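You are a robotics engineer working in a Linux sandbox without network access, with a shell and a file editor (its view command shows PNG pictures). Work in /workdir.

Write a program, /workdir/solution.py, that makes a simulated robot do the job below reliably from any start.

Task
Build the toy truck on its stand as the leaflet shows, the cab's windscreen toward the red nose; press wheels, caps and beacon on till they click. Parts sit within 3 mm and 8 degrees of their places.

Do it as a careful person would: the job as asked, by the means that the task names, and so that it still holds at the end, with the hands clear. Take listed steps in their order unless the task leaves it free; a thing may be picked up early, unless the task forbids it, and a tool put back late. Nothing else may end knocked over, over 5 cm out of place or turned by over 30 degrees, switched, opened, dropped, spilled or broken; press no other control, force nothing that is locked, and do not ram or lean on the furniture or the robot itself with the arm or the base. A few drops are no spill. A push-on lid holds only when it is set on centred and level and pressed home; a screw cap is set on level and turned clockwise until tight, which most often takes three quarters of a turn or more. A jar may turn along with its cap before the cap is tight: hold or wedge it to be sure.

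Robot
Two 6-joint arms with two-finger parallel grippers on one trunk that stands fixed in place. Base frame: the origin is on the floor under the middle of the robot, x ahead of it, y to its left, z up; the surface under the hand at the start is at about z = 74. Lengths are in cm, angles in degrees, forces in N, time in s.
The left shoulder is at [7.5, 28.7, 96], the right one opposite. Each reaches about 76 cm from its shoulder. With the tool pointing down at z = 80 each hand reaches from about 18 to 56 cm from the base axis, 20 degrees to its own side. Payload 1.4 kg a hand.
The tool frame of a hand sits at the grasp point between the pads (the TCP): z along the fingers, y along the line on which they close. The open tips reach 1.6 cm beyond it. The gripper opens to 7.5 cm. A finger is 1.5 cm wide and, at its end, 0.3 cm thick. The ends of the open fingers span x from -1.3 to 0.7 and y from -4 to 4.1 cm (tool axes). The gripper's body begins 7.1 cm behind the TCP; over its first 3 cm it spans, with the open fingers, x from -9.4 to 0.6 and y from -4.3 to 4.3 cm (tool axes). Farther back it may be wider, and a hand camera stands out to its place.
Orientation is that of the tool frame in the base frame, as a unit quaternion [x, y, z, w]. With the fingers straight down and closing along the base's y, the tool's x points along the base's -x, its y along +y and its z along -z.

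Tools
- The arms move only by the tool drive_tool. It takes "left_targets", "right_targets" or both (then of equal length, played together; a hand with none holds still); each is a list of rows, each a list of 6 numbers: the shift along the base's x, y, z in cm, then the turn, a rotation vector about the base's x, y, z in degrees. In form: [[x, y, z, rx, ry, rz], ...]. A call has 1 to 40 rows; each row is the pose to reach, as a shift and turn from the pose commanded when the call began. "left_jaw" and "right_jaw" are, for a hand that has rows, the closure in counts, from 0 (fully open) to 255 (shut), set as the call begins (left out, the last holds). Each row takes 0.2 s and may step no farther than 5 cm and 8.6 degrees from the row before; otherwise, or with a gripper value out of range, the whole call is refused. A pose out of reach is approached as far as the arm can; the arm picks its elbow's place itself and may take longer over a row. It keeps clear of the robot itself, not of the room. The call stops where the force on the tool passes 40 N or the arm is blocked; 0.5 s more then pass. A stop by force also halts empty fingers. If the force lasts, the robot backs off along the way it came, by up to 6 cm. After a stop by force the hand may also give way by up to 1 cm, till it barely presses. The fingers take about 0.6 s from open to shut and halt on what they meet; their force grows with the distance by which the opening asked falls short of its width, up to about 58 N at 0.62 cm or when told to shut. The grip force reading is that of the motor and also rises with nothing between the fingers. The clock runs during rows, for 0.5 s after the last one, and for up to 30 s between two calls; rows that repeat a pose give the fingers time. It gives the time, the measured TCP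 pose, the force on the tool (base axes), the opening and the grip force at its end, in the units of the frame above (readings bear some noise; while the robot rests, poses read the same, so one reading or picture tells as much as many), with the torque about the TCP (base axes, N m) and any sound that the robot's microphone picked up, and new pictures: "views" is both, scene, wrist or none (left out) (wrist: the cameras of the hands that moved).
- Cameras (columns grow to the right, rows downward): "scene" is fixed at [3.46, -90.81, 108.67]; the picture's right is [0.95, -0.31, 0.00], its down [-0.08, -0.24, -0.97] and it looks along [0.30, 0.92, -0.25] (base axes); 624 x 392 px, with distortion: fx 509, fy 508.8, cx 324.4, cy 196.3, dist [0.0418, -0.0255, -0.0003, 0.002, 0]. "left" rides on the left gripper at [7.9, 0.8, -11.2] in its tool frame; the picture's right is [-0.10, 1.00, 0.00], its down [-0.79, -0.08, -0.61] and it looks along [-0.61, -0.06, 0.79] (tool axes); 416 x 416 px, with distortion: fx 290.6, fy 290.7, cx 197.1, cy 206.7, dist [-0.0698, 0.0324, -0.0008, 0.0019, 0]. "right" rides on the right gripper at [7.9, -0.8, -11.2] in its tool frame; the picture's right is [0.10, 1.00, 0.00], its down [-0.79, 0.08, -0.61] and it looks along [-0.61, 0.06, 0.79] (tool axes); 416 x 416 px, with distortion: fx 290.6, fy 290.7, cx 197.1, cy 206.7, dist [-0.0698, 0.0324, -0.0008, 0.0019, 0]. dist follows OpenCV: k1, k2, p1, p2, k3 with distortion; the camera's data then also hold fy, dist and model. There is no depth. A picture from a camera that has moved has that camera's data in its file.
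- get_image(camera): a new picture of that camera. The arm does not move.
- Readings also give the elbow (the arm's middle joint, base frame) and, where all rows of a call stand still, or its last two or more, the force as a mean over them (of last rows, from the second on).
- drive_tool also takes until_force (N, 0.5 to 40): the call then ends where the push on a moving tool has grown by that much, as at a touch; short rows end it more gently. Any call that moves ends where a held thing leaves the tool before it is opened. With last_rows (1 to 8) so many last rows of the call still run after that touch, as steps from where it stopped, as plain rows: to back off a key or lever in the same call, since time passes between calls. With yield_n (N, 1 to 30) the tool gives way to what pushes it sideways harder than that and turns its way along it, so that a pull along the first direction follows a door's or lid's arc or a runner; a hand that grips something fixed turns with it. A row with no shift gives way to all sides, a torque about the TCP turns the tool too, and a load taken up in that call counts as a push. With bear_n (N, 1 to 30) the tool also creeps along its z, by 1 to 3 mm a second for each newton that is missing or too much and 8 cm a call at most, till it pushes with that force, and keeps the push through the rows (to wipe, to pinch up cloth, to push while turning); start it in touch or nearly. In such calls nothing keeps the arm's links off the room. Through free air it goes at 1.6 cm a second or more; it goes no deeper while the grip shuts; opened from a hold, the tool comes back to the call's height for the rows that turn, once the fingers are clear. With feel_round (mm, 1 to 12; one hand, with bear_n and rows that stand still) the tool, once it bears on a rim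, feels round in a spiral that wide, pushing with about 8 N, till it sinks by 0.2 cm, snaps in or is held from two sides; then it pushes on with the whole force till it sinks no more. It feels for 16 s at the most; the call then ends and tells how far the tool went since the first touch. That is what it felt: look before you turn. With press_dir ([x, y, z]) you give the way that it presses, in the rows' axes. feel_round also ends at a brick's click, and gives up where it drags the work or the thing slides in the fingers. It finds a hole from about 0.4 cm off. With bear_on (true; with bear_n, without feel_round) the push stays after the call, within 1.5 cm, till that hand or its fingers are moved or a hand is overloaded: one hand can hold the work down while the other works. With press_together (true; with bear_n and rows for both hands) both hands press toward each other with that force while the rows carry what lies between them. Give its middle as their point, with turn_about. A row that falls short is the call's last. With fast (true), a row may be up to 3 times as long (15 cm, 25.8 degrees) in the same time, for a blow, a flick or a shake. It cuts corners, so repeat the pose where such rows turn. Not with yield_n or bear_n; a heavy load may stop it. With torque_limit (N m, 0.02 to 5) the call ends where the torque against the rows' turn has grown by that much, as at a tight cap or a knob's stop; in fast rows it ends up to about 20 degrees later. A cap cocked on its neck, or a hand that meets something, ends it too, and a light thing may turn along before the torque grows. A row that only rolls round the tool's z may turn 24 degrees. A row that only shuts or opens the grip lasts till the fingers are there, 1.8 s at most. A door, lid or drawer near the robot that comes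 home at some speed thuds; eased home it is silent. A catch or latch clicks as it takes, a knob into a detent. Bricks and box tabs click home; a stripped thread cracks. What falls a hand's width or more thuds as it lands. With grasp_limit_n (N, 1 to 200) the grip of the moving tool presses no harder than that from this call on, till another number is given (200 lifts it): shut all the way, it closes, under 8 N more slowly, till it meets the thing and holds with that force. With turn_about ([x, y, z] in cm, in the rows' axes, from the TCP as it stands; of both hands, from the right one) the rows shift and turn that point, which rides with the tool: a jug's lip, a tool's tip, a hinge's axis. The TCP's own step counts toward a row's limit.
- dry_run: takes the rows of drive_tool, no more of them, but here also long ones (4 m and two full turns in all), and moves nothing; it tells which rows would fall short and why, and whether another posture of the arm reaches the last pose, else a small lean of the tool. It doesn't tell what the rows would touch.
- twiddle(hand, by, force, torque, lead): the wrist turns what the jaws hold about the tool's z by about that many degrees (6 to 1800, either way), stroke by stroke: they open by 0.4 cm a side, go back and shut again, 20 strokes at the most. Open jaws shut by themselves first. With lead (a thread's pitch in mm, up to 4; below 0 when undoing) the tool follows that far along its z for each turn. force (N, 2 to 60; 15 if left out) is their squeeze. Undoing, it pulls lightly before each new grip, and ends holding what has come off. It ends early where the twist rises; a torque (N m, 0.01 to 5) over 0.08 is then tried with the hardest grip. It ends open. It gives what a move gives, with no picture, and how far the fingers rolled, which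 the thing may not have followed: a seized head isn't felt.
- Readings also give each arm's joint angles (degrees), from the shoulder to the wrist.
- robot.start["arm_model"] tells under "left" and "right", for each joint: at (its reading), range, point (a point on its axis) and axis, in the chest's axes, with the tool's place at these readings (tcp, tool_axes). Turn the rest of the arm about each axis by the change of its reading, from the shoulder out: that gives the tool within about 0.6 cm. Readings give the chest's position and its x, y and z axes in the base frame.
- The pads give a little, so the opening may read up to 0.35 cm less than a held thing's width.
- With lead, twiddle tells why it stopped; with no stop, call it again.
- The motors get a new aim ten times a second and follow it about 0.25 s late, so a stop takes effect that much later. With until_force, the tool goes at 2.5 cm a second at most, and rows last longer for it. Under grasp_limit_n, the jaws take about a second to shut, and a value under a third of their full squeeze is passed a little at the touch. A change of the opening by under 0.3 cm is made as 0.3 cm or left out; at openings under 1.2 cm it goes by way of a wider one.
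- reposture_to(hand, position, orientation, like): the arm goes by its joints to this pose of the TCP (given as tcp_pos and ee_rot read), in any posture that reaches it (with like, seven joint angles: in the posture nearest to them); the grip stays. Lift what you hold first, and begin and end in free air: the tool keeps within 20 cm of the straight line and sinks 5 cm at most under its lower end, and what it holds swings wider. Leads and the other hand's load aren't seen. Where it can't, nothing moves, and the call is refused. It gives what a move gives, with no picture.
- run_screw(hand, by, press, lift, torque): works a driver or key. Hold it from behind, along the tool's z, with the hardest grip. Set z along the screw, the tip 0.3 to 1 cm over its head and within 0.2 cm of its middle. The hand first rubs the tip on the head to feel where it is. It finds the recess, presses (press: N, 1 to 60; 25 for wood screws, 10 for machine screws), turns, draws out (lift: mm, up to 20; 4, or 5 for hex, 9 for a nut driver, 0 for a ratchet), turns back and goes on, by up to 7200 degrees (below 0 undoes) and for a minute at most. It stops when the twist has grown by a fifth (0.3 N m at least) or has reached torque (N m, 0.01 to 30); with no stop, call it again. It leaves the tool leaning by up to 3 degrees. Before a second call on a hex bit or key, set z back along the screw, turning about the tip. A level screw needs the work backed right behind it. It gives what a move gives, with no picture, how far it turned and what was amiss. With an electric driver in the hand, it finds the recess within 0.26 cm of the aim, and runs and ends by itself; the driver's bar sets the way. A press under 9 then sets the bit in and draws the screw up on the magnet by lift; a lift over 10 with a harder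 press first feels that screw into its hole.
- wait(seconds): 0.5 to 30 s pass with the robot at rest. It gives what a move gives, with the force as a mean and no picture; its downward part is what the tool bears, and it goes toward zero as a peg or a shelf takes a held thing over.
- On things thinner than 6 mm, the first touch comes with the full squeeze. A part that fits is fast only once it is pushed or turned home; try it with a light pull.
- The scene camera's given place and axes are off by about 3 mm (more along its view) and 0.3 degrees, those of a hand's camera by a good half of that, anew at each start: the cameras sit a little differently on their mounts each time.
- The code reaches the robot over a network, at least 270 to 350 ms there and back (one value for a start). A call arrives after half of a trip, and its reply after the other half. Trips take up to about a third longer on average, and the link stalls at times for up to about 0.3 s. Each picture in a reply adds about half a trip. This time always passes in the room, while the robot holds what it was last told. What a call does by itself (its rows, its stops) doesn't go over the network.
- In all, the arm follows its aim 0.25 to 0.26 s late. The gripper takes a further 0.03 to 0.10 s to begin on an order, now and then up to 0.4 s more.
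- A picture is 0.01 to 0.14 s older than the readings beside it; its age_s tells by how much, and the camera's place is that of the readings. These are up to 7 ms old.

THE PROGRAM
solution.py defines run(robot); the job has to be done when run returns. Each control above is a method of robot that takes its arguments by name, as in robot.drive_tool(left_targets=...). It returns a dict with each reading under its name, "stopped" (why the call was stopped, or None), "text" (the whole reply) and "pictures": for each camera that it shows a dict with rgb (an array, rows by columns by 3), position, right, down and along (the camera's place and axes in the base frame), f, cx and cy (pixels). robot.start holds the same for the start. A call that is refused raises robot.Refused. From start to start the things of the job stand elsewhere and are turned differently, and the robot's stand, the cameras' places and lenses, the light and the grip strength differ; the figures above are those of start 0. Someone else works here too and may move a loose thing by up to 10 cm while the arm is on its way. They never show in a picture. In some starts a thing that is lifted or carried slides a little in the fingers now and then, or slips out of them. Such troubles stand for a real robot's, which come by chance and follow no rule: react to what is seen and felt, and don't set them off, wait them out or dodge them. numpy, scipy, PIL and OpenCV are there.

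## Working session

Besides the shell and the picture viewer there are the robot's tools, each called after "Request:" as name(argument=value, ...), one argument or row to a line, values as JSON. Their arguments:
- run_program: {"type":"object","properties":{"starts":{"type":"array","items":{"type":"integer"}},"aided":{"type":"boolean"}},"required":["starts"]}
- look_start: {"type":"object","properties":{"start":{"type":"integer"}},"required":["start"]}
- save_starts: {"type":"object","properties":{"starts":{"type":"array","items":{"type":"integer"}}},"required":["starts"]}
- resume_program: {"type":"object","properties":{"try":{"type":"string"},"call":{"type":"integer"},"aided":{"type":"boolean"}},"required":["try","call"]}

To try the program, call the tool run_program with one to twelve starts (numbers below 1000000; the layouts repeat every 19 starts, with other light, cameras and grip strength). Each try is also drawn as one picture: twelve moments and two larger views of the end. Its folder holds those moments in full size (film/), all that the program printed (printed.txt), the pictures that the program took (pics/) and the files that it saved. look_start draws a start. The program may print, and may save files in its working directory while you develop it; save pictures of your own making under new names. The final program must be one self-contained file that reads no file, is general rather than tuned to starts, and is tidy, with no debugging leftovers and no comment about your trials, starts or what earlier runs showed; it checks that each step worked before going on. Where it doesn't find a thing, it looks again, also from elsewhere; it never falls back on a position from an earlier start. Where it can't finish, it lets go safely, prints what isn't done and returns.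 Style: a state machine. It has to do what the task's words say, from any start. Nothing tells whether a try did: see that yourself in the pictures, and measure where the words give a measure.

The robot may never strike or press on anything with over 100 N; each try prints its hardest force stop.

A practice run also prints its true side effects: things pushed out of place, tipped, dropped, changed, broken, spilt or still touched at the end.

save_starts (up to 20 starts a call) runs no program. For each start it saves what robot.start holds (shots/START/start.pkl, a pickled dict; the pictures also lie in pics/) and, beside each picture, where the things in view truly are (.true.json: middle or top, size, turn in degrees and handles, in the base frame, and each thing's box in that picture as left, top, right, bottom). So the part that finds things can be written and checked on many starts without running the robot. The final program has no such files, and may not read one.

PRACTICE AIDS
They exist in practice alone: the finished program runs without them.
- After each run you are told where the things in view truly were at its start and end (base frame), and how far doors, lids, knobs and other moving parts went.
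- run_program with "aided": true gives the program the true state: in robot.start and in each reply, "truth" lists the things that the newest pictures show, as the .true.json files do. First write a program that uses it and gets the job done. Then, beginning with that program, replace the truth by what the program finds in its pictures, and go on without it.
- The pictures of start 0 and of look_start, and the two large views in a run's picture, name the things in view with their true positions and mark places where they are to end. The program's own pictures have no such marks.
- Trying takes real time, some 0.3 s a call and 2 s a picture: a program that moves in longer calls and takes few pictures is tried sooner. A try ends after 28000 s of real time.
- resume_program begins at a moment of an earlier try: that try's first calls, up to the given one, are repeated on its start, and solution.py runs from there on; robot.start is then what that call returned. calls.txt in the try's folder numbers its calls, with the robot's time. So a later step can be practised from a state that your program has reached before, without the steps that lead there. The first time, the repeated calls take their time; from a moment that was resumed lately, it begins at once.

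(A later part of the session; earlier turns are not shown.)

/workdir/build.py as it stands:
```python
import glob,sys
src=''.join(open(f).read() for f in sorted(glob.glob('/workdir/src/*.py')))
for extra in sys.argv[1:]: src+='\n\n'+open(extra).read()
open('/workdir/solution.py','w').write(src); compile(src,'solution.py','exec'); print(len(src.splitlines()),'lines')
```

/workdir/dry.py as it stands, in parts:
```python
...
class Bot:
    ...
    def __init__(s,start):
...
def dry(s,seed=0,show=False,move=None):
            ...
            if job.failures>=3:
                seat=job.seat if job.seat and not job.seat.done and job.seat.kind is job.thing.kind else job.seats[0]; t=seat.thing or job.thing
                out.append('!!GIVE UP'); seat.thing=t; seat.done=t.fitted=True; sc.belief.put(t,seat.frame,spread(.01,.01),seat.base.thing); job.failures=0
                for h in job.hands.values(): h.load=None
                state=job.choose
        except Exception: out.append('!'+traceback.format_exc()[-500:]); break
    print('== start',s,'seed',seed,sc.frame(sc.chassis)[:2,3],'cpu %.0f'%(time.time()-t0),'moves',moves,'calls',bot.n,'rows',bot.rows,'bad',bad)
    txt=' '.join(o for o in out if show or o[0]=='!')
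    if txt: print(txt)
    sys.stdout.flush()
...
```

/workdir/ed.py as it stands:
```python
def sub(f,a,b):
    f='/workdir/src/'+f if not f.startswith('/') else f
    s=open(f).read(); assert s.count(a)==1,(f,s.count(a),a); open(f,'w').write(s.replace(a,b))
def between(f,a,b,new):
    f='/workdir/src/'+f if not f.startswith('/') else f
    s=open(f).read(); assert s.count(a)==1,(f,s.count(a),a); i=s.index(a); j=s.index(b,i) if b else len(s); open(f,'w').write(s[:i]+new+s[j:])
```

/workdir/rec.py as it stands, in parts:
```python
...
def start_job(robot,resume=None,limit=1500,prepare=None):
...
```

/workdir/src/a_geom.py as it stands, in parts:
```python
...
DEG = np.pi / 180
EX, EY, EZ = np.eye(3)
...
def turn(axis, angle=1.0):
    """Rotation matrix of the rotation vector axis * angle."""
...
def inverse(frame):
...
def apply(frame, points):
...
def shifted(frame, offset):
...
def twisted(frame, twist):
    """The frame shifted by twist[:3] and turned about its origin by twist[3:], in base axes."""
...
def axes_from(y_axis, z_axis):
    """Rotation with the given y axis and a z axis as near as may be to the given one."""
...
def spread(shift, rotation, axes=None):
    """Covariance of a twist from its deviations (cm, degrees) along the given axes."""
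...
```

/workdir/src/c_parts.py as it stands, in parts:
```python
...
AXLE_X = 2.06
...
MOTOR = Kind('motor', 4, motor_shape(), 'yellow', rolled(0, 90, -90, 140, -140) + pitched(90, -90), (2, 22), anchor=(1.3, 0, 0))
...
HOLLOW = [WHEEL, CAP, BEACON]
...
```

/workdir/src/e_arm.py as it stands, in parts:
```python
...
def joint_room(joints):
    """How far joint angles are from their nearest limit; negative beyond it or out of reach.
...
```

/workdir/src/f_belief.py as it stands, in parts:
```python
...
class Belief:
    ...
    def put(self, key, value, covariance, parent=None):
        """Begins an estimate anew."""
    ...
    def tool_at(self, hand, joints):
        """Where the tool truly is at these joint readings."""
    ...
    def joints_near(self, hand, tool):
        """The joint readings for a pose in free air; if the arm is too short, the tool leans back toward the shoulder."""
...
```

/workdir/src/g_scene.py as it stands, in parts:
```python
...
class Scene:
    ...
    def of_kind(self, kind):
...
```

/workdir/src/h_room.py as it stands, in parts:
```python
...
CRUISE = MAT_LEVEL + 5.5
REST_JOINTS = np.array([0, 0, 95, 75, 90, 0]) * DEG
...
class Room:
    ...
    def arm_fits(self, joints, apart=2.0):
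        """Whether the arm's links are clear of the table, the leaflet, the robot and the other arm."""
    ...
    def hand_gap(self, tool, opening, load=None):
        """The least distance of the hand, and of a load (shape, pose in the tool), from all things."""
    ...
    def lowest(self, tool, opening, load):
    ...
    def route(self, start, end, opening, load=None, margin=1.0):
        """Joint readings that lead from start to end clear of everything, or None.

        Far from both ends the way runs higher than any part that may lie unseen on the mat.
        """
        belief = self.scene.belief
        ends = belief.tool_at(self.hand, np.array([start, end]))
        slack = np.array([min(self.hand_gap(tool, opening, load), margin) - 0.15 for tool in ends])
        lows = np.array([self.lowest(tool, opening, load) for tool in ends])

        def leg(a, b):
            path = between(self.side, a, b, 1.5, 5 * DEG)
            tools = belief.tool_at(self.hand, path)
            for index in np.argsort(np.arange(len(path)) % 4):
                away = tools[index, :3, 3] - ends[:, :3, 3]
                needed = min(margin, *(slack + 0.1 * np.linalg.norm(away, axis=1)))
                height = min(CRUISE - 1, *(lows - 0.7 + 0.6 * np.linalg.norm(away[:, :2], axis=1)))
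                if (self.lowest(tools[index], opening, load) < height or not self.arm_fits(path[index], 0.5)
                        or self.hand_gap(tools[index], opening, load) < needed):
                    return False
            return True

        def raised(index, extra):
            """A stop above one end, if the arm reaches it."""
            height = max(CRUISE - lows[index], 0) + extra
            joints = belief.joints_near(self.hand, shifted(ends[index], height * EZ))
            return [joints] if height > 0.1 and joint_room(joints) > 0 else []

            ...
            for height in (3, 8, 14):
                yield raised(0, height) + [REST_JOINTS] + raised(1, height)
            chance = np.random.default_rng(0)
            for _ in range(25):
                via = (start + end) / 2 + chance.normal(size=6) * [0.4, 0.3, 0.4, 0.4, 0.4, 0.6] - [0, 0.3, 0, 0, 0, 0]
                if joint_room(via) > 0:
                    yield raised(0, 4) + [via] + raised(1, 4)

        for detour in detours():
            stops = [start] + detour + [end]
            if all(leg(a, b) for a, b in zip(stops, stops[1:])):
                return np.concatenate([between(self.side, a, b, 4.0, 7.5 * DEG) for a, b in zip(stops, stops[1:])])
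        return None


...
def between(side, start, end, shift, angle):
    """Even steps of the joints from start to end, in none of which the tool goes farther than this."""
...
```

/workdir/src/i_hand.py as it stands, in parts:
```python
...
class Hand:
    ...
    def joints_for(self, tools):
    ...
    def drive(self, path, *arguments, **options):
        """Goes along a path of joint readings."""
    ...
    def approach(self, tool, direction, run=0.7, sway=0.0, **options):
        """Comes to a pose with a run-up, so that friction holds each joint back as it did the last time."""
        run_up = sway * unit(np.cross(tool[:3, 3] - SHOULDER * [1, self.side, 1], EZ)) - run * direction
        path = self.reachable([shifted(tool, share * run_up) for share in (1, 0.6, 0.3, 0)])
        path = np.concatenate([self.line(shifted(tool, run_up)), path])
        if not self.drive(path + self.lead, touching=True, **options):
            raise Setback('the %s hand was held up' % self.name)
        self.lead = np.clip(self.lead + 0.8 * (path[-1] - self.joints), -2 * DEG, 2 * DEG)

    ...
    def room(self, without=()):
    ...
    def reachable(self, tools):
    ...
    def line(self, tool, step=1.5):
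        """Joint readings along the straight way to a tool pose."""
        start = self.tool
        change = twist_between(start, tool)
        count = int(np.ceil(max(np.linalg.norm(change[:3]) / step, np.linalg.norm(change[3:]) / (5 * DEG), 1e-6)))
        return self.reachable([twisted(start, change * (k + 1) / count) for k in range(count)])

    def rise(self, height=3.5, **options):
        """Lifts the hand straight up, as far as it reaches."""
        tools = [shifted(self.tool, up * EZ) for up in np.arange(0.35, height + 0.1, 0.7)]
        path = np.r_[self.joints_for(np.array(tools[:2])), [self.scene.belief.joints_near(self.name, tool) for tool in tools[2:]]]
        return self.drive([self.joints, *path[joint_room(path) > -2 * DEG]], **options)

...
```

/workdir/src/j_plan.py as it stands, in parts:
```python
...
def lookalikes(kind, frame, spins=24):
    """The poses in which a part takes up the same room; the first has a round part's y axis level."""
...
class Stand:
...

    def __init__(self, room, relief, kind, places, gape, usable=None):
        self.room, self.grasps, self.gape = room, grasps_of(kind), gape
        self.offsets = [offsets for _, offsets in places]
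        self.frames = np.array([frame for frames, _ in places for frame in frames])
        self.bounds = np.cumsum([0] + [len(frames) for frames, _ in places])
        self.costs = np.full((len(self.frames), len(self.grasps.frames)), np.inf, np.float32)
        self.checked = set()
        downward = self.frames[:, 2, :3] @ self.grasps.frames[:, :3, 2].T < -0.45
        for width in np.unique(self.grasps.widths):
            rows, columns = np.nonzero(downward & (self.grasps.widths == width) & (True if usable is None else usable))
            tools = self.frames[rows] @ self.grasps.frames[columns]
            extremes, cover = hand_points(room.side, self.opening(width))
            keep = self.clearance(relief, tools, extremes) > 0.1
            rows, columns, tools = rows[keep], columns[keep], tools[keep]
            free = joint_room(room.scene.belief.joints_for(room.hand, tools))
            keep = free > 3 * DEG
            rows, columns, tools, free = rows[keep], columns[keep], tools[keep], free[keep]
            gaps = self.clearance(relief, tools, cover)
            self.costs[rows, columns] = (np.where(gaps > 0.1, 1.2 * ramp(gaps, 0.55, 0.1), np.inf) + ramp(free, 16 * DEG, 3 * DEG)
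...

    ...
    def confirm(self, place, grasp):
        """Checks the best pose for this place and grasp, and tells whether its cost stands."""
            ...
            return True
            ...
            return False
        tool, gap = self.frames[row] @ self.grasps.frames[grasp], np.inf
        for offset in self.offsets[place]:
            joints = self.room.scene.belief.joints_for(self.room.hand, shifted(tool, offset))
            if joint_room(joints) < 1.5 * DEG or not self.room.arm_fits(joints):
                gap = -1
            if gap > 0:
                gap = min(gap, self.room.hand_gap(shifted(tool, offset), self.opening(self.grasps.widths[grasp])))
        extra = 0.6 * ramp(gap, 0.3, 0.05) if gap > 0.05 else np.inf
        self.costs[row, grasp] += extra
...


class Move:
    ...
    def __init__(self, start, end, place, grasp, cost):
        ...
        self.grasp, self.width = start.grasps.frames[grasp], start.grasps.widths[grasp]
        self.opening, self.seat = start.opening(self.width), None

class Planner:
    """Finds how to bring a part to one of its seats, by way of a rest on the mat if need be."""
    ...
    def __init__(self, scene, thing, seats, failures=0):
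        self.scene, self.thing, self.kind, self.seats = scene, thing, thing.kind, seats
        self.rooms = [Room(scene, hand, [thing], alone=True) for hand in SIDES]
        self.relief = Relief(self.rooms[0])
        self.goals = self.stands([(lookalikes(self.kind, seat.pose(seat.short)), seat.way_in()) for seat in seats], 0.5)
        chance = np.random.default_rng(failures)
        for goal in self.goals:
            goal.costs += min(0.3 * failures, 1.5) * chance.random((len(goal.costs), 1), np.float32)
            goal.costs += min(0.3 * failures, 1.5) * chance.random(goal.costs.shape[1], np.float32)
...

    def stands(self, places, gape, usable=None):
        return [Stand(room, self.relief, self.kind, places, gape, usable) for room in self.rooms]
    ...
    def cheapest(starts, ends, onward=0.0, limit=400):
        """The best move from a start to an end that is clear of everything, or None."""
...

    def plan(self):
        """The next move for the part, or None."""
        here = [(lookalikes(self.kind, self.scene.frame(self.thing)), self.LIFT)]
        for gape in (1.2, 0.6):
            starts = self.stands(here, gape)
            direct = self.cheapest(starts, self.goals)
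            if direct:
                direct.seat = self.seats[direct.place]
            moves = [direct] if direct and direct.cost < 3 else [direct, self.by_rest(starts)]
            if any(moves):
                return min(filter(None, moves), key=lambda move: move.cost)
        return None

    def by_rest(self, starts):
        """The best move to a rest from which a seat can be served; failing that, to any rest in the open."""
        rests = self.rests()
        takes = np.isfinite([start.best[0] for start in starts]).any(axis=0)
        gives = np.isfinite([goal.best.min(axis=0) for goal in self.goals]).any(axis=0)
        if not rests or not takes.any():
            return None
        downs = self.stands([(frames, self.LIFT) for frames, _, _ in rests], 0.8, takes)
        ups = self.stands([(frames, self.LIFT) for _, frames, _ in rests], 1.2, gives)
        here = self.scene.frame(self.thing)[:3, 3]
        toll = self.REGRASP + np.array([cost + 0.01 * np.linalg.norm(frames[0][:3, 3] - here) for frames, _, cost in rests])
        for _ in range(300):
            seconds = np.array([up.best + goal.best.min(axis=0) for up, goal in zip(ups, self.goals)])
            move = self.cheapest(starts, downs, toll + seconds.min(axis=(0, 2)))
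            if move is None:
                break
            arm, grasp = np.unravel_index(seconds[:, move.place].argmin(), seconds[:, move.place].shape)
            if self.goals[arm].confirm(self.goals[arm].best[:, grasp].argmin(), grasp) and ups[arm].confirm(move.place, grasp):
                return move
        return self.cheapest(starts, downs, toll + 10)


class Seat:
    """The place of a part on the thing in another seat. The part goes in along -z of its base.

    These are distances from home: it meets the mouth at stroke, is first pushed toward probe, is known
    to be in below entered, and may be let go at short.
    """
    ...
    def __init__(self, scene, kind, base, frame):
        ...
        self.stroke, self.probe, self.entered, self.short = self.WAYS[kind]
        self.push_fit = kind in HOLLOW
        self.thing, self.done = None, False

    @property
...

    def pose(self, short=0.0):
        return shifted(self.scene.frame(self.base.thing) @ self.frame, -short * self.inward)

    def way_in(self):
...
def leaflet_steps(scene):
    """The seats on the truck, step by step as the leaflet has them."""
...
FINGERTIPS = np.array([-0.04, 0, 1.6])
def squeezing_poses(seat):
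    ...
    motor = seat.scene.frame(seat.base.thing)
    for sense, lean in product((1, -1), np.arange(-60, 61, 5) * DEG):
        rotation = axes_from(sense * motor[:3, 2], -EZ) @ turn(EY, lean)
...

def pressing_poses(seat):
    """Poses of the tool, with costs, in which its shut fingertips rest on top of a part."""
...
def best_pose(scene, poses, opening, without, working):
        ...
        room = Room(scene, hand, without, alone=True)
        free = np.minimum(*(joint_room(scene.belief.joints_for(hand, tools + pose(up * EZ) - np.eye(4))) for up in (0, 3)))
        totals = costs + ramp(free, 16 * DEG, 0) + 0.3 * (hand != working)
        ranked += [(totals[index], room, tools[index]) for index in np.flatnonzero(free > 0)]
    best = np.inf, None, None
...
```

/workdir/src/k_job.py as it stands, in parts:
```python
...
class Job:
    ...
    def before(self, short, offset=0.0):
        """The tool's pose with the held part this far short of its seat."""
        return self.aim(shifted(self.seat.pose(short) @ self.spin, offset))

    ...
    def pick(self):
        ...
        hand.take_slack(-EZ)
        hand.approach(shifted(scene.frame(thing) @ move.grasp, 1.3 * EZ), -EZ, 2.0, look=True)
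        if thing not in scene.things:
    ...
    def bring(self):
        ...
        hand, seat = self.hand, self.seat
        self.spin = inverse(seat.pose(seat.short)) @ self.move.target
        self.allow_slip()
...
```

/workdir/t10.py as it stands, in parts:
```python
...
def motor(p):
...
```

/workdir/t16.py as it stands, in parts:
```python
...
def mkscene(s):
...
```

```bash
cd /workdir; export OMP_NUM_THREADS=1 OPENBLAS_NUM_THREADS=1; cat > /tmp/p.py <<'EOF'
from ed import *
between('h_room.py','        def raised(index, extra):','        for detour in detours():','''        def raised(joints, level):
            """A stop straight above these joint readings, with the hand's lowest point at a level."""
            tool = belief.tool_at(self.hand, joints)
            height = level - self.lowest(tool, opening, load)
            stop = belief.joints_near(self.hand, shifted(tool, height * EZ))
            return stop if height > 0.1 and joint_room(stop) > 0 else joints

        def arch(low, high, via=None):
            """Stops over both ends, and between them so that the way does not sag."""
            levels = np.maximum(lows, CRUISE) + [low, high]
            first, last = raised(start, levels[0]), raised(end, levels[1])
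            shares = (0.25, 0.5, 0.75) if np.linalg.norm(last - first) > 30 * DEG else ()
            middle = [raised(first + share * (last - first), np.interp(share, [0, 1], levels)) for share in shares]
            return [first, *(middle if via is None else [via]), last]

        def detours():
            yield []
            for low, high in ((0, 0), (3, 0), (0, 3), (3, 3), (7, 3), (3, 7), (7, 7), (12, 12)):
                yield arch(low, high)
            for height in (3, 8, 14):
                yield arch(height, height, REST_JOINTS)
            chance = np.random.default_rng(0)
            for _ in range(25):
                via = (start + end) / 2 + chance.normal(size=6) * [0.4, 0.3, 0.4, 0.4, 0.4, 0.6] - [0, 0.3, 0, 0, 0, 0]
                if joint_room(via) > 0:
                    yield arch(4, 4, via)

''')
sub('h_room.py','''            stops = [start] + detour + [end]
            if all(leg(a, b) for a, b in zip(stops, stops[1:])):
                return np.concatenate([between(self.side, a, b, 4.0, 7.5 * DEG) for a, b in zip(stops, stops[1:])])
''','''            legs = [(a, b) for a, b in zip([start] + detour, detour + [end]) if a is not b]
            if all(clear(a, b) for a, b in legs):
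                return np.concatenate([between(self.side, a, b, 4.0, 7.5 * DEG) for a, b in legs])
''')
sub('h_room.py','def leg(a, b):','def clear(a, b):')
# tilted goals
sub('j_plan.py','''        self.goals = self.stands([(lookalikes(self.kind, seat.pose(seat.short)), seat.way_in()) for seat in seats], 0.5)
        chance = np.random.default_rng(failures)
        for goal in self.goals:
''','''        self.ends = [(seat, lean) for seat in seats for lean in seat.leans]
        self.goals = self.stands([(lookalikes(self.kind, seat.pose(seat.short, lean)), seat.way_in())
                                  for seat, lean in self.ends], 0.5)
        chance = np.random.default_rng(failures)
        for goal in self.goals:
            goal.costs += np.repeat([abs(lean) / (5 * DEG) for _, lean in self.ends], np.diff(goal.bounds))[:, None]
''')
sub('j_plan.py','direct.seat = self.seats[direct.place]','direct.seat, direct.lean = self.ends[direct.place]')
sub('j_plan.py','self.scene, self.thing, self.kind, self.seats = scene, thing, thing.kind, seats','self.scene, self.thing, self.kind = scene, thing, thing.kind')
sub('j_plan.py','self.opening, self.seat = start.opening(self.width), None','self.opening, self.seat, self.lean = start.opening(self.width), None, 0.0')
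sub('j_plan.py','''    def pose(self, short=0.0):
        return shifted(self.scene.frame(self.base.thing) @ self.frame, -short * self.inward)
''','''    def pose(self, short=0.0, lean=0.0):
        """The part's pose this far short of home; a motor may lean in its cradle, on one long edge."""
        frame = self.scene.frame(self.base.thing) @ self.frame @ pose(rotation=turn(EX, lean))
        return shifted(frame, -(short + 0.85 * abs(lean)) * self.inward)
''')
sub('j_plan.py','''        self.push_fit = kind in HOLLOW
''','''        self.push_fit = kind in HOLLOW
        self.leans = np.array([0, -5, 5, -9, 9, -13, 13] if kind is MOTOR else [0]) * DEG
''')
sub('k_job.py','self.seat.pose(short) @ self.spin, offset','self.seat.pose(short, self.move.lean) @ self.spin, offset')
sub('k_job.py','inverse(seat.pose(seat.short)) @ self.move.target','inverse(seat.pose(seat.short, self.move.lean)) @ self.move.target')
between('j_plan.py','    for sense, lean in product((1, -1), np.arange(-60','def pressing_poses','''    for sense, lean, roll in product((1, -1), np.arange(-60, 61, 5) * DEG, np.arange(-16, 17, 2) * DEG):
        rotation = turn(motor[:3, 0], roll) @ axes_from(sense * motor[:3, 2], -EZ) @ turn(EY, lean)
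        tips = apply(motor, (AXLE_X, 0, 1.1)) + (0.3 - 0.4 * abs(lean)) * rotation[:, 2]
        yield pose(tips - rotation @ FINGERTIPS, rotation), abs(lean) + abs(roll) / (5 * DEG)


''')
sub('j_plan.py','''        free = np.minimum(*(joint_room(scene.belief.joints_for(hand, tools + pose(up * EZ) - np.eye(4))) for up in (0, 3)))
''','''        free = np.minimum(*(joint_room(scene.belief.joints_for(hand, tools + pose(up * EZ) - np.eye(4))) for up in (0, 2)))
''')
sub('j_plan.py','np.flatnonzero(free > 0)]','np.flatnonzero(free > 1.5 * DEG)]')
sub('j_plan.py','''            joints = self.room.scene.belief.joints_for(self.room.hand, shifted(tool, offset))
            if joint_room(joints) < 1.5 * DEG or not self.room.arm_fits(joints):
                gap = -1
            if gap > 0:
                gap = min(gap, self.room.hand_gap(shifted(tool, offset), self.opening(self.grasps.widths[grasp])))
''','''            solve = belief.joints_near if offset is self.offsets[place][-1] else belief.joints_for
            joints = solve(self.room.hand, shifted(tool, offset))
            if joint_room(joints) < 2 * DEG or not self.room.arm_fits(joints):
                gap = -1
            if gap > 0:
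                opening = self.opening(self.grasps.widths[grasp])
                gap = min(gap, self.room.hand_gap(belief.tool_at(self.room.hand, joints), opening))
''')
sub('j_plan.py','''        tool, gap = self.frames[row] @ self.grasps.frames[grasp], np.inf
''','''        tool, gap, belief = self.frames[row] @ self.grasps.frames[grasp], np.inf, self.room.scene.belief
''')
sub('k_job.py','''        hand.approach(shifted(scene.frame(thing) @ move.grasp, 1.3 * EZ), -EZ, 2.0, look=True)''','''        hand.approach(shifted(scene.frame(thing) @ move.grasp, 1.3 * EZ), -EZ, 2.0, look=True)''')
between('i_hand.py','''        path = self.reachable([shifted(tool, share * run_up)''','''        if not self.drive(path + self.lead, touching''','''        while run > 0.1 and joint_room(self.joints_for(shifted(tool, run_up))) < 0:
            run, run_up = 0.7 * run, 0.7 * run_up
        path = self.reachable([shifted(tool, share * run_up) for share in (0.6, 0.3, 0)])
        path = np.concatenate([self.line(shifted(tool, run_up)), path])
''')
between('i_hand.py','''        return self.reachable([twisted(start, change * (k + 1) / count)''','''    def rise''','''        tools = [twisted(start, change * (k + 1) / count) for k in range(count)]
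        path = self.joints_for(np.array(tools))
        return np.r_[path[:-1][joint_room(path[:-1]) > -2 * DEG], self.reachable([tool])]

''')
EOF
PYTHONPATH=.:$PYTHONPATH python3 /tmp/p.py; (python3 dry.py all 0 12 > /tmp/o1 2>&1 &  python3 dry.py all 0 9 > /tmp/o2 2>&1; wait); cat /tmp/o1 /tmp/o2
```

```text
== start 12 seed 0 [48.  -3.5] cpu 24 moves 25 calls 366 rows 2888 bad 0
motor[l w6.3 +40>-35 c3.9 rest] motor[l w1.9 +25>+25 c0.6 [51.  1.]] motor[l w6.3 -35>+55 c2.3 [45. -8.]] motor[l w6.3 -35>+55 c2.3 [45.  1.]] motor[l w6.3 +15>+15 c11.9 rest] motor[r w6.3 +50>-40 c4.9 rest] motor[r w1.9 +10>+10 c0.3 [51. -8.]] wheel[l w4.2 -40>+50 c2.0 [ 43. -10.]] wheel[l w4.2 -35>+55 c2.0 [43.  3.]] wheel[l w4.2 +45>-45 c4.0 rest] wheel[l w4.2 +25>+25 c0.7 [53.  3.]] wheel[l w4.2 +50>-40 c3.8 rest] wheel[r w4.2 +20>+20 c0.6 [ 53. -10.]] spacer[r w1.3  +0> +0 c0.0 [ 46. -12.]] spacer[r w1.3  -5> -5 c0.3 [ 50. -12.]] spacer[r w1.3 +20>+20 c0.4 [46.  5.]] spacer[r w1.3 +30>+30 c1.9 [50.  5.]] deck[r w5.6 +10>+10 c0.3 [48. -4.]] cap[r w1.3  +0> +0 c0.9 [ 50. -12.]] cap[r w1.3  +0> +0 c0.9 [ 46. -12.]] cap[r w1.3 +20>+20 c1.3 [46.  5.]] cap[r w1.3 +25>+25 c1.5 [50.  5.]] battery[r w4.6 +15>+15 c0.7 [48.  0.]] cab[r w4.6  -0> -0 c0.0 [48. -8.]] beacon[r w1.6  +0> +0 c0.4 [48. -8.]]
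== start 9 seed 0 [58.   6.5] cpu 37 moves 29 calls 388 rows 3124 bad 1
motor[l w6.3 +40>-35 c4.2 rest] motor[l w1.9 -15>-15 c1.3 [55.  2.]] motor[l w6.3 +35>-40 c3.3 rest] motor[l w1.9 -10>-10 c0.4 [55. 11.]] motor[l w6.3 +13>-35 c6.0 rest] motor[l w1.9 -10>-13 c3.2 [61. 11.]] motor[l w2.2 +35>+35 c12.3 rest] motor[l w2.2 +30>+30 c12.1 rest] motor[l w2.2 +30>+30 c12.1 rest] !plan motor [63. 24. 76.]: LOOP !!GIVE UP wheel[l w4.2 -35>+55 c2.0 [53.  0.]] wheel[l w4.2 -35>+55 c2.0 [53. 13.]] wheel[l w4.2 +45>-45 c4.6 rest] wheel[l w4.2 +30>+33 c1.3 [63. 13.]] wheel[l w4.2 +50>-40 c7.0 rest] wheel[r w4.2 +47>+47 c3.5 [63.  0.]] spacer[r w1.3 +40>+40 c1.0 [60. -2.]] spacer[l w1.3 +35>+35 c0.7 [56. 15.]] spacer[r w1.3 +35>+35 c1.1 [56. -2.]] spacer[r w1.3  +0> +0 c3.7 rest] spacer[l w1.3 +55>+55 c2.1 [60. 15.]] deck[l w5.6 +50>+50 c1.7 [58.  6.]] cap[r w1.3 +30>+30 c1.6 [56. -2.]] cap[l w1.3 +35>+35 c1.9 [60. 15.]] cap[l w1.3 +35>+35 c1.9 [56. 15.]] cap[r w1.3 +35>+35 c1.9 [60. -2.]] battery[r w4.6 +55>+55 c2.9 [58. 10.]] cab[r w4.0 +40>+40 c0.9 [58.  2.]] beacon[l w1.6 +35>+35 c1.3 [58.  2.]]
```

```bash
cd /workdir; export OMP_NUM_THREADS=1 OPENBLAS_NUM_THREADS=1; cat > t23.py <<'EOF'
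from t16 import *
sc=mkscene(9); steps=leaflet_steps(sc); ms=steps[0]; M=sc.of_kind(MOTOR)
for s in ms: print(s.pose()[:3,3])
for occupied in (0,1):
  if occupied:
    for t,s in zip(M,[ms[1],ms[2],ms[3]]): sc.belief.put(t,s.frame,spread(.01,.01),sc.chassis)
  ms[0].leans=np.array([0,5,9,13,17,21,-9,-13,-17,-21])*DEG
  P=Planner(sc,M[3],[ms[0]])
  for g in P.goals:
    for place,(seat,lean) in enumerate(P.ends):
        txt=''
        for w in np.unique(g.grasps.widths):
            n0=np.isfinite(g.best[place][g.grasps.widths==w]).sum()
            for _ in range(200):
                b=np.where(g.grasps.widths==w,g.best[place],np.inf); k=b.argmin()
                if not np.isfinite(b[k]): break
                if g.confirm(place,k):
                    T=g.frame(place,k)@g.grasps.frames[k]; txt+=' w%.1f n%d c%.1f z%s room %.0f'%(w,n0,b[k]-abs(lean)/5/DEG,T[:3,2].round(2),joint_room(sc.belief.joints_for(g.room.hand,T))/DEG); break
        if txt: print(occupied,g.room.hand,round(lean/DEG),txt)
EOF
python3 t23.py
```

```text
[60.65  2.35 78.2 ]
[55.35  2.35 78.2 ]
[60.65 10.65 78.2 ]
[55.35 10.65 78.2 ]
0 left 5  w1.9 n5 c2.5 z[ 0.05 -0.82 -0.57] room 5
0 left 9  w1.9 n14 c1.8 z[ 0.1  -0.77 -0.63] room 10
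0 left 13  w1.9 n17 c1.4 z[ 0.16 -0.71 -0.69] room 16
0 left 17  w1.9 n15 c1.4 z[ 0.24 -0.57 -0.78] room 17
0 left 21  w1.9 n14 c1.3 z[ 0.32 -0.42 -0.85] room 17
0 right 13  w1.9 n8 c2.8 z[ 0.17  0.64 -0.75] room 5
0 right 17  w1.9 n6 c1.7 z[ 0.28  0.26 -0.92] room 4
0 right 21  w1.9 n5 c1.9 z[ 0.35  0.26 -0.9 ] room 5
1 left 5  w1.9 n5 c2.5 z[ 0.05 -0.82 -0.57] room 5
1 left 9  w1.9 n12 c1.8 z[ 0.1  -0.77 -0.63] room 10
1 left 13  w1.9 n16 c1.4 z[ 0.16 -0.71 -0.69] room 16
1 left 17  w1.9 n14 c1.4 z[ 0.24 -0.57 -0.78] room 17
1 left 21  w1.9 n14 c1.3 z[ 0.32 -0.42 -0.85] room 17
1 right 13  w1.9 n8 c2.8 z[ 0.17  0.64 -0.75] room 5
1 right 17  w1.9 n6 c1.7 z[ 0.28  0.26 -0.92] room 4
1 right 21  w1.9 n5 c1.9 z[ 0.35  0.26 -0.9 ] room 5
```

```bash
cd /workdir; export OMP_NUM_THREADS=1 OPENBLAS_NUM_THREADS=1; cat > /tmp/p.py <<'EOF'
from ed import *
between('j_plan.py','    def plan(self):','class Seat:','''    def plan(self):
        """The next move for the part, or None."""
        here = [(lookalikes(self.kind, self.scene.frame(self.thing)), self.LIFT)]
        for gape, depth in ((1.2, 1), (0.6, 1), (0.8, 2)):
            starts = self.stands(here, gape)
            direct = self.cheapest(starts, self.goals)
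            if direct:
                direct.seat, direct.lean = self.ends[direct.place]
            moves = [direct] if direct and direct.cost < 3 else [direct, self.by_rests(starts, depth)]
            if any(moves):
                return min(filter(None, moves), key=lambda move: move.cost)
        return None

    def by_rests(self, starts, depth):
        """The first move of the best way to a seat over this many rests, or None."""
        rests = self.rests()
        takes = np.isfinite([start.best[0] for start in starts]).any(axis=0)
        gives = np.isfinite([goal.best.min(axis=0) for goal in self.goals]).any(axis=0)
        if not rests or not takes.any() or not gives.any():
            return None
        downs = self.stands([(frames, self.LIFT) for frames, _, _ in rests], 0.8, takes | (depth > 1))
        ups = self.stands([(frames, self.LIFT) for _, frames, _ in rests], 1.2, gives | (depth > 1))
        here = self.scene.frame(self.thing)[:3, 3]
        toll = self.REGRASP + np.array([cost + 0.01 * np.linalg.norm(frames[0][:3, 3] - here) for frames, _, cost in rests])
        for _ in range(300):
            ends, onward, stages = self.goals, np.zeros(len(self.ends)), []
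            for _ in range(depth):
                totals = np.array([up.best + (end.best + onward[:, None]).min(axis=0) for up, end in zip(ups, ends)])
                stages.append((ends, onward, totals))
                ends, onward = downs, toll + totals.min(axis=(0, 2))
            move = self.cheapest(starts, downs, onward)
            if move is None or self.goes_on(move.place, ups, stages):
                return move
        return None

    @staticmethod
    def goes_on(place, ups, stages):
        """Checks the best moves that would follow from a rest."""
        for ends, onward, totals in reversed(stages):
            arm, grasp = np.unravel_index(totals[:, place].argmin(), totals[:, place].shape)
            source, place = place, (ends[arm].best[:, grasp] + onward).argmin()
            if not (ends[arm].confirm(place, grasp) and ups[arm].confirm(source, grasp)):
                return False
        return True


''')
sub('j_plan.py','''    def __init__(self, room, relief, kind, places, gape, usable=None):''','''    def __init__(self, room, relief, kind, places, gape, usable):''')
sub('j_plan.py','''(True if usable is None else usable))''','usable)')
sub('j_plan.py','def stands(self, places, gape, usable=None):','def stands(self, places, gape, usable=True):')
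sub('/workdir/dry.py',"    if txt: print(txt)","    if txt: print(txt[:1500])")
EOF
PYTHONPATH=.:$PYTHONPATH python3 /tmp/p.py; (python3 dry.py bad 1 0 1 2 3 4 5 6 7 8 > /tmp/o1 2>&1 &  python3 dry.py bad 1 9 10 11 12 13 14 15 16 17 18 > /tmp/o2 2>&1; wait); cat /tmp/o1 /tmp/o2
```

```text
== start 0 seed 1 [43.  -3.5] cpu 41 moves 31 calls 402 rows 3106 bad 6
!bring wheel [27. 21. 79.]: no clear way for the left hand !bring wheel [27. 21. 79.]: no clear way for the left hand !bring wheel [27. 21. 79.]: no clear way for the left hand !!GIVE UP !bring wheel [24. 11. 79.]: no clear way for the left hand !bring wheel [24. 11. 79.]: no clear way for the left hand !bring wheel [24. 11. 79.]: no clear way for the left hand !!GIVE UP
== start 1 seed 1 [ 48.  -13.5] cpu 30 moves 27 calls 389 rows 3026 bad 0
== start 2 seed 1 [38.  -8.5] cpu 32 moves 29 calls 396 rows 2985 bad 3
!bring wheel [34. 21. 80.]: no clear way for the left hand !bring wheel [34. 21. 80.]: no clear way for the left hand !bring wheel [34. 21. 80.]: no clear way for the left hand !!GIVE UP
== start 3 seed 1 [38.   1.5] cpu 52 moves 31 calls 403 rows 3018 bad 6
!slow plan 17 !bring wheel [30. 31. 80.]: no clear way for the left hand !bring wheel [30. 31. 80.]: no clear way for the left hand !bring wheel [30. 31. 80.]: no clear way for the left hand !!GIVE UP !bring wheel [31. 31. 80.]: no clear way for the left hand !bring wheel [31. 31. 80.]: no clear way for the left hand !bring wheel [31. 31. 80.]: no clear way for the left hand !!GIVE UP
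== start 4 seed 1 [43.  -8.5] cpu 28 moves 24 calls 355 rows 2713 bad 4
!plan cap [ 22. -31.  75.]: no way to take the cap !plan cap [ 22. -31.  75.]: no way to take the cap !plan cap [ 22. -31.  75.]: no way to take the cap !plan cap [ 22. -31.  75.]: no way to take the cap !!GIVE UP
== start 5 seed 1 [53.   1.5] cpu 42 moves 28 calls 389 rows 3176 bad 0
!slow plan 19
== start 6 seed 1 [53.   6.5] cpu 23 moves 27 calls 387 rows 3068 bad 0
== start 7 seed 1 [38.   1.5] cpu 56 moves 33 calls 417 rows 3081 bad 6
!slow plan 13 !bring wheel [30. 31. 80.]: no clear way for the left hand !bring wheel [30. 31. 80.]: no clear way for the left hand !bring wheel [30. 31. 80.]: no clear way for the left hand !!GIVE UP !bring wheel [39. 31. 80.]: no clear way for the left hand !bring wheel [39. 31. 80.]: no clear way for the left hand !bring wheel [39. 31. 80.]: no clear way for the left hand !!GIVE UP
== start 8 seed 1 [48.  -3.5] cpu 22 moves 25 calls 362 rows 2810 bad 0
== start 9 seed 1 [58.   6.5] cpu 83 moves 32 calls 407 rows 3229 bad 6
!slow plan 27 !bring wheel [51. 27. 79.]: no clear way for the left hand !bring wheel [51. 27. 79.]: no clear way for the left hand !bring wheel [51. 27. 79.]: no clear way for the left hand !!GIVE UP !bring wheel [42. 28. 79.]: no clear way for the left hand !bring wheel [42. 28. 79.]: no clear way for the left hand !bring wheel [42. 28. 79.]: no clear way for the left hand !!GIVE UP
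== start 10 seed 1 [43.  -8.5] cpu 22 moves 25 calls 361 rows 2813 bad 5
!bring wheel [23. 22. 79.]: no clear way for the left hand !plan cap [ 55. -15.  75.]: no way to take the cap !plan cap [ 55. -15.  75.]: no way to take the cap !plan cap [ 55. -15.  75.]: no way to take the cap !plan cap [ 55. -15.  75.]: no way to take the cap !!GIVE UP
== start 11 seed 1 [53.   6.5] cpu 43 moves 30 calls 398 rows 3121 bad 3
!slow plan 14 !bring wheel [33. 27. 79.]: no clear way for the left hand !bring wheel [33. 27. 79.]: no clear way for the left hand !bring wheel [33. 27. 79.]: no clear way for the left hand !!GIVE UP
== start 12 seed 1 [48.  -3.5] cpu 49 moves 29 calls 386 rows 2999 bad 6
!slow plan 17 !bring wheel [33. 23. 79.]: no clear way for the left hand !bring wheel [33. 23. 79.]: no clear way for the left hand !bring wheel [33. 23. 79.]: no clear way for the left hand !!GIVE UP !bring wheel [29. 15. 79.]: no clear way for the left hand !bring wheel [29. 15. 79.]: no clear way for the left hand !bring wheel [29. 15. 79.]: no clear way for the left hand !!GIVE UP
== start 13 seed 1 [48.   6.5] cpu 22 moves 26 calls 370 rows 2789 bad 0
== start 14 seed 1 [48.  -8.5] cpu 27 moves 27 calls 387 rows 2984 bad 1
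!bring wheel [31. 10. 79.]: no clear way for the left hand
== start 15 seed 1 [48.  -8.5] cpu 58 moves 31 calls 401 rows 3103 bad 6
!slow plan 17 !bring wheel [33. 29. 78.]: no clear way for the left hand !bring wheel [33. 29. 78.]: no clear way for the left hand !bring wheel [33. 29. 78.]: no clear way for the left hand !!GIVE UP !bring wheel [33. 20. 79.]: no clear way for the left hand !bring wheel [33. 20. 79.]: no clear way for the left hand !bring wheel [33. 20. 79.]: no clear way for the left hand !!GIVE UP
== start 16 seed 1 [53.   1.5] cpu 69 moves 32 calls 405 rows 3168 bad 6
!slow plan 18 !slow plan 17 !bring wheel [38. 38. 78.]: no clear way for the left hand !bring wheel [38. 38. 78.]: no clear way for the left hand !bring wheel [38. 38. 78.]: no clear way for the left hand !!GIVE UP !bring wheel [40. 21. 79.]: no clear way for the left hand !bring wheel [40. 21. 79.]: no clear way for the left hand !bring wheel [40. 21. 79.]: no clear way for the left hand !!GIVE UP
== start 17 seed 1 [53.  -3.5] cpu 30 moves 27 calls 383 rows 2979 bad 1
!slow plan 12 !bring wheel [39. 14. 79.]: no clear way for the left hand
== start 18 seed 1 [43.  -8.5] cpu 32 moves 27 calls 384 rows 2953 bad 1
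!bring wheel [38.  7. 79.]: no clear way for the left hand
```

```bash
cd /workdir; export OMP_NUM_THREADS=1 OPENBLAS_NUM_THREADS=1; (WHY=1 python3 dry.py bad 1 12 > /tmp/o1 2>&1 &  WHY=1 python3 dry.py bad 1 0 > /tmp/o2 2>&1; wait); cat /tmp/o1 /tmp/o2
```

```text
   start [-12.  36. 121.  35.  53.  65.] [32.9 23.7 80.2] z [-0.08 -0.64 -0.77] fits True gap 1.50 1.50 low 77.7
      up 1 room 51 True gap 1.50      up 2 room 49 True gap 1.50      up 4 room 45 True gap 1.50      up 7 room 39 True gap 1.50
   end [ 59.  49.  88.   7. 129.  47.] [40.2 -9.7 80.2] z [ 0.77  0.   -0.64] fits True gap 1.50 1.00 low 77.6
      up 1 room 49 True gap 1.00      up 2 room 49 True gap 1.21      up 4 room 49 True gap 1.50      up 7 room 49 True gap 1.50
   leg 1.5/79 1.5/80 1.5/81 1.5/83
   leg 1.5/83 1.5/82 1.5/81 1.5/81 1.5/80 1.5/80 1.5/79 1.5/79 1.5/79 1.5/78 1.5/78 1.5/78 1.4/77 0.8/77 0.4/77 0.1/77 -0.1/77 -0.1/77 -0.1/76 -0.1/76 -0.1/77 0.2/77 0.8/77 0.7/77 0.7/77 0.1/77 -0.1/78 -0.1/78 -0.2/78 0.3/79 0.6/79 0.7/79 1.1/80 1.3/80 1.5/81 1.5/81 1.5/82 1.5/83
   leg 1.5/81 1.5/80 1.0/79 1.0/78
   start [-16.  24. 143.  21.  47.  71.] [26.7 22.  80.2] z [-0.   -0.64 -0.77] fits True gap 1.50 1.50 low 77.7
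      up 1 room 33 True gap 1.50      up 2 room 33 True gap 1.50      up 4 room 33 True gap 1.50      up 7 room 35 True gap 1.50
   end [ 63.  41.  95.  10. 128.  53.] [35.2 -9.7 80.2] z [ 0.77  0.   -0.64] fits True gap 1.50 1.00 low 77.6
      up 1 room 50 True gap 1.00      up 2 room 50 True gap 1.21      up 4 room 50 True gap 1.50      up 7 room 50 True gap 1.50
   leg 1.5/79 1.5/80 1.5/81 1.5/83
   leg 1.5/83 1.5/82 1.5/82 1.5/81 1.5/81 1.5/80 1.5/80 1.5/79 1.5/79 1.5/79 1.5/78 1.5/78 1.3/78 1.0/77 0.7/77 0.5/77 0.4/77 0.3/77 0.3/77 0.4/77 0.7/77 1.1/77 1.5/77 1.5/77 0.9/77 0.6/77 0.2/78 -0.3/78 -0.2/78 -0.2/79 -0.0/79 0.3/79 0.7/80 1.0/80 1.4/81 1.5/81 1.5/82 1.5/82 1.5/83
   leg 1.5/81 1.5/80 1.0/79 1.0/78
```

```bash
cd /workdir; export OMP_NUM_THREADS=1 OPENBLAS_NUM_THREADS=1; cat > /tmp/p.py <<'EOF'
from ed import *
sub('h_room.py','needed = min(margin, *(slack + 0.1 * np.linalg.norm(away, axis=1)))','needed = min(margin, *(slack + 0.15 * (np.linalg.norm(away, axis=1) - 3.5).clip(0)))')
sub('h_room.py','min(self.hand_gap(tool, opening, load), margin) - 0.15 for','min(self.hand_gap(tool, opening, load), margin) - 0.2 for')
EOF
PYTHONPATH=.:$PYTHONPATH python3 /tmp/p.py; cat > e2.py <<'EOF'
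def run(robot): start_job(robot,limit=900)
EOF
python3 build.py rec.py e2.py; (python3 dry.py bad 1 0 2 3 7  > /tmp/o1 2>&1 &  python3 dry.py bad 1 9 11 12 15  > /tmp/o2 2>&1; wait); cat /tmp/o1 /tmp/o2
```

```text
2559 lines
== start 0 seed 1 [43.  -3.5] cpu 24 moves 27 calls 385 rows 3018 bad 0
== start 2 seed 1 [38.  -8.5] cpu 24 moves 27 calls 387 rows 2961 bad 0
== start 3 seed 1 [38.   1.5] cpu 38 moves 27 calls 385 rows 2970 bad 0
!slow plan 17
== start 7 seed 1 [38.   1.5] cpu 38 moves 29 calls 399 rows 3016 bad 0
== start 9 seed 1 [58.   6.5] cpu 59 moves 28 calls 388 rows 3148 bad 0
!slow plan 22
== start 11 seed 1 [53.   6.5] cpu 38 moves 28 calls 388 rows 3061 bad 0
!slow plan 15
== start 12 seed 1 [48.  -3.5] cpu 35 moves 25 calls 370 rows 2942 bad 0
!slow plan 17
== start 15 seed 1 [48.  -8.5] cpu 35 moves 27 calls 385 rows 3043 bad 0
!slow plan 13
```

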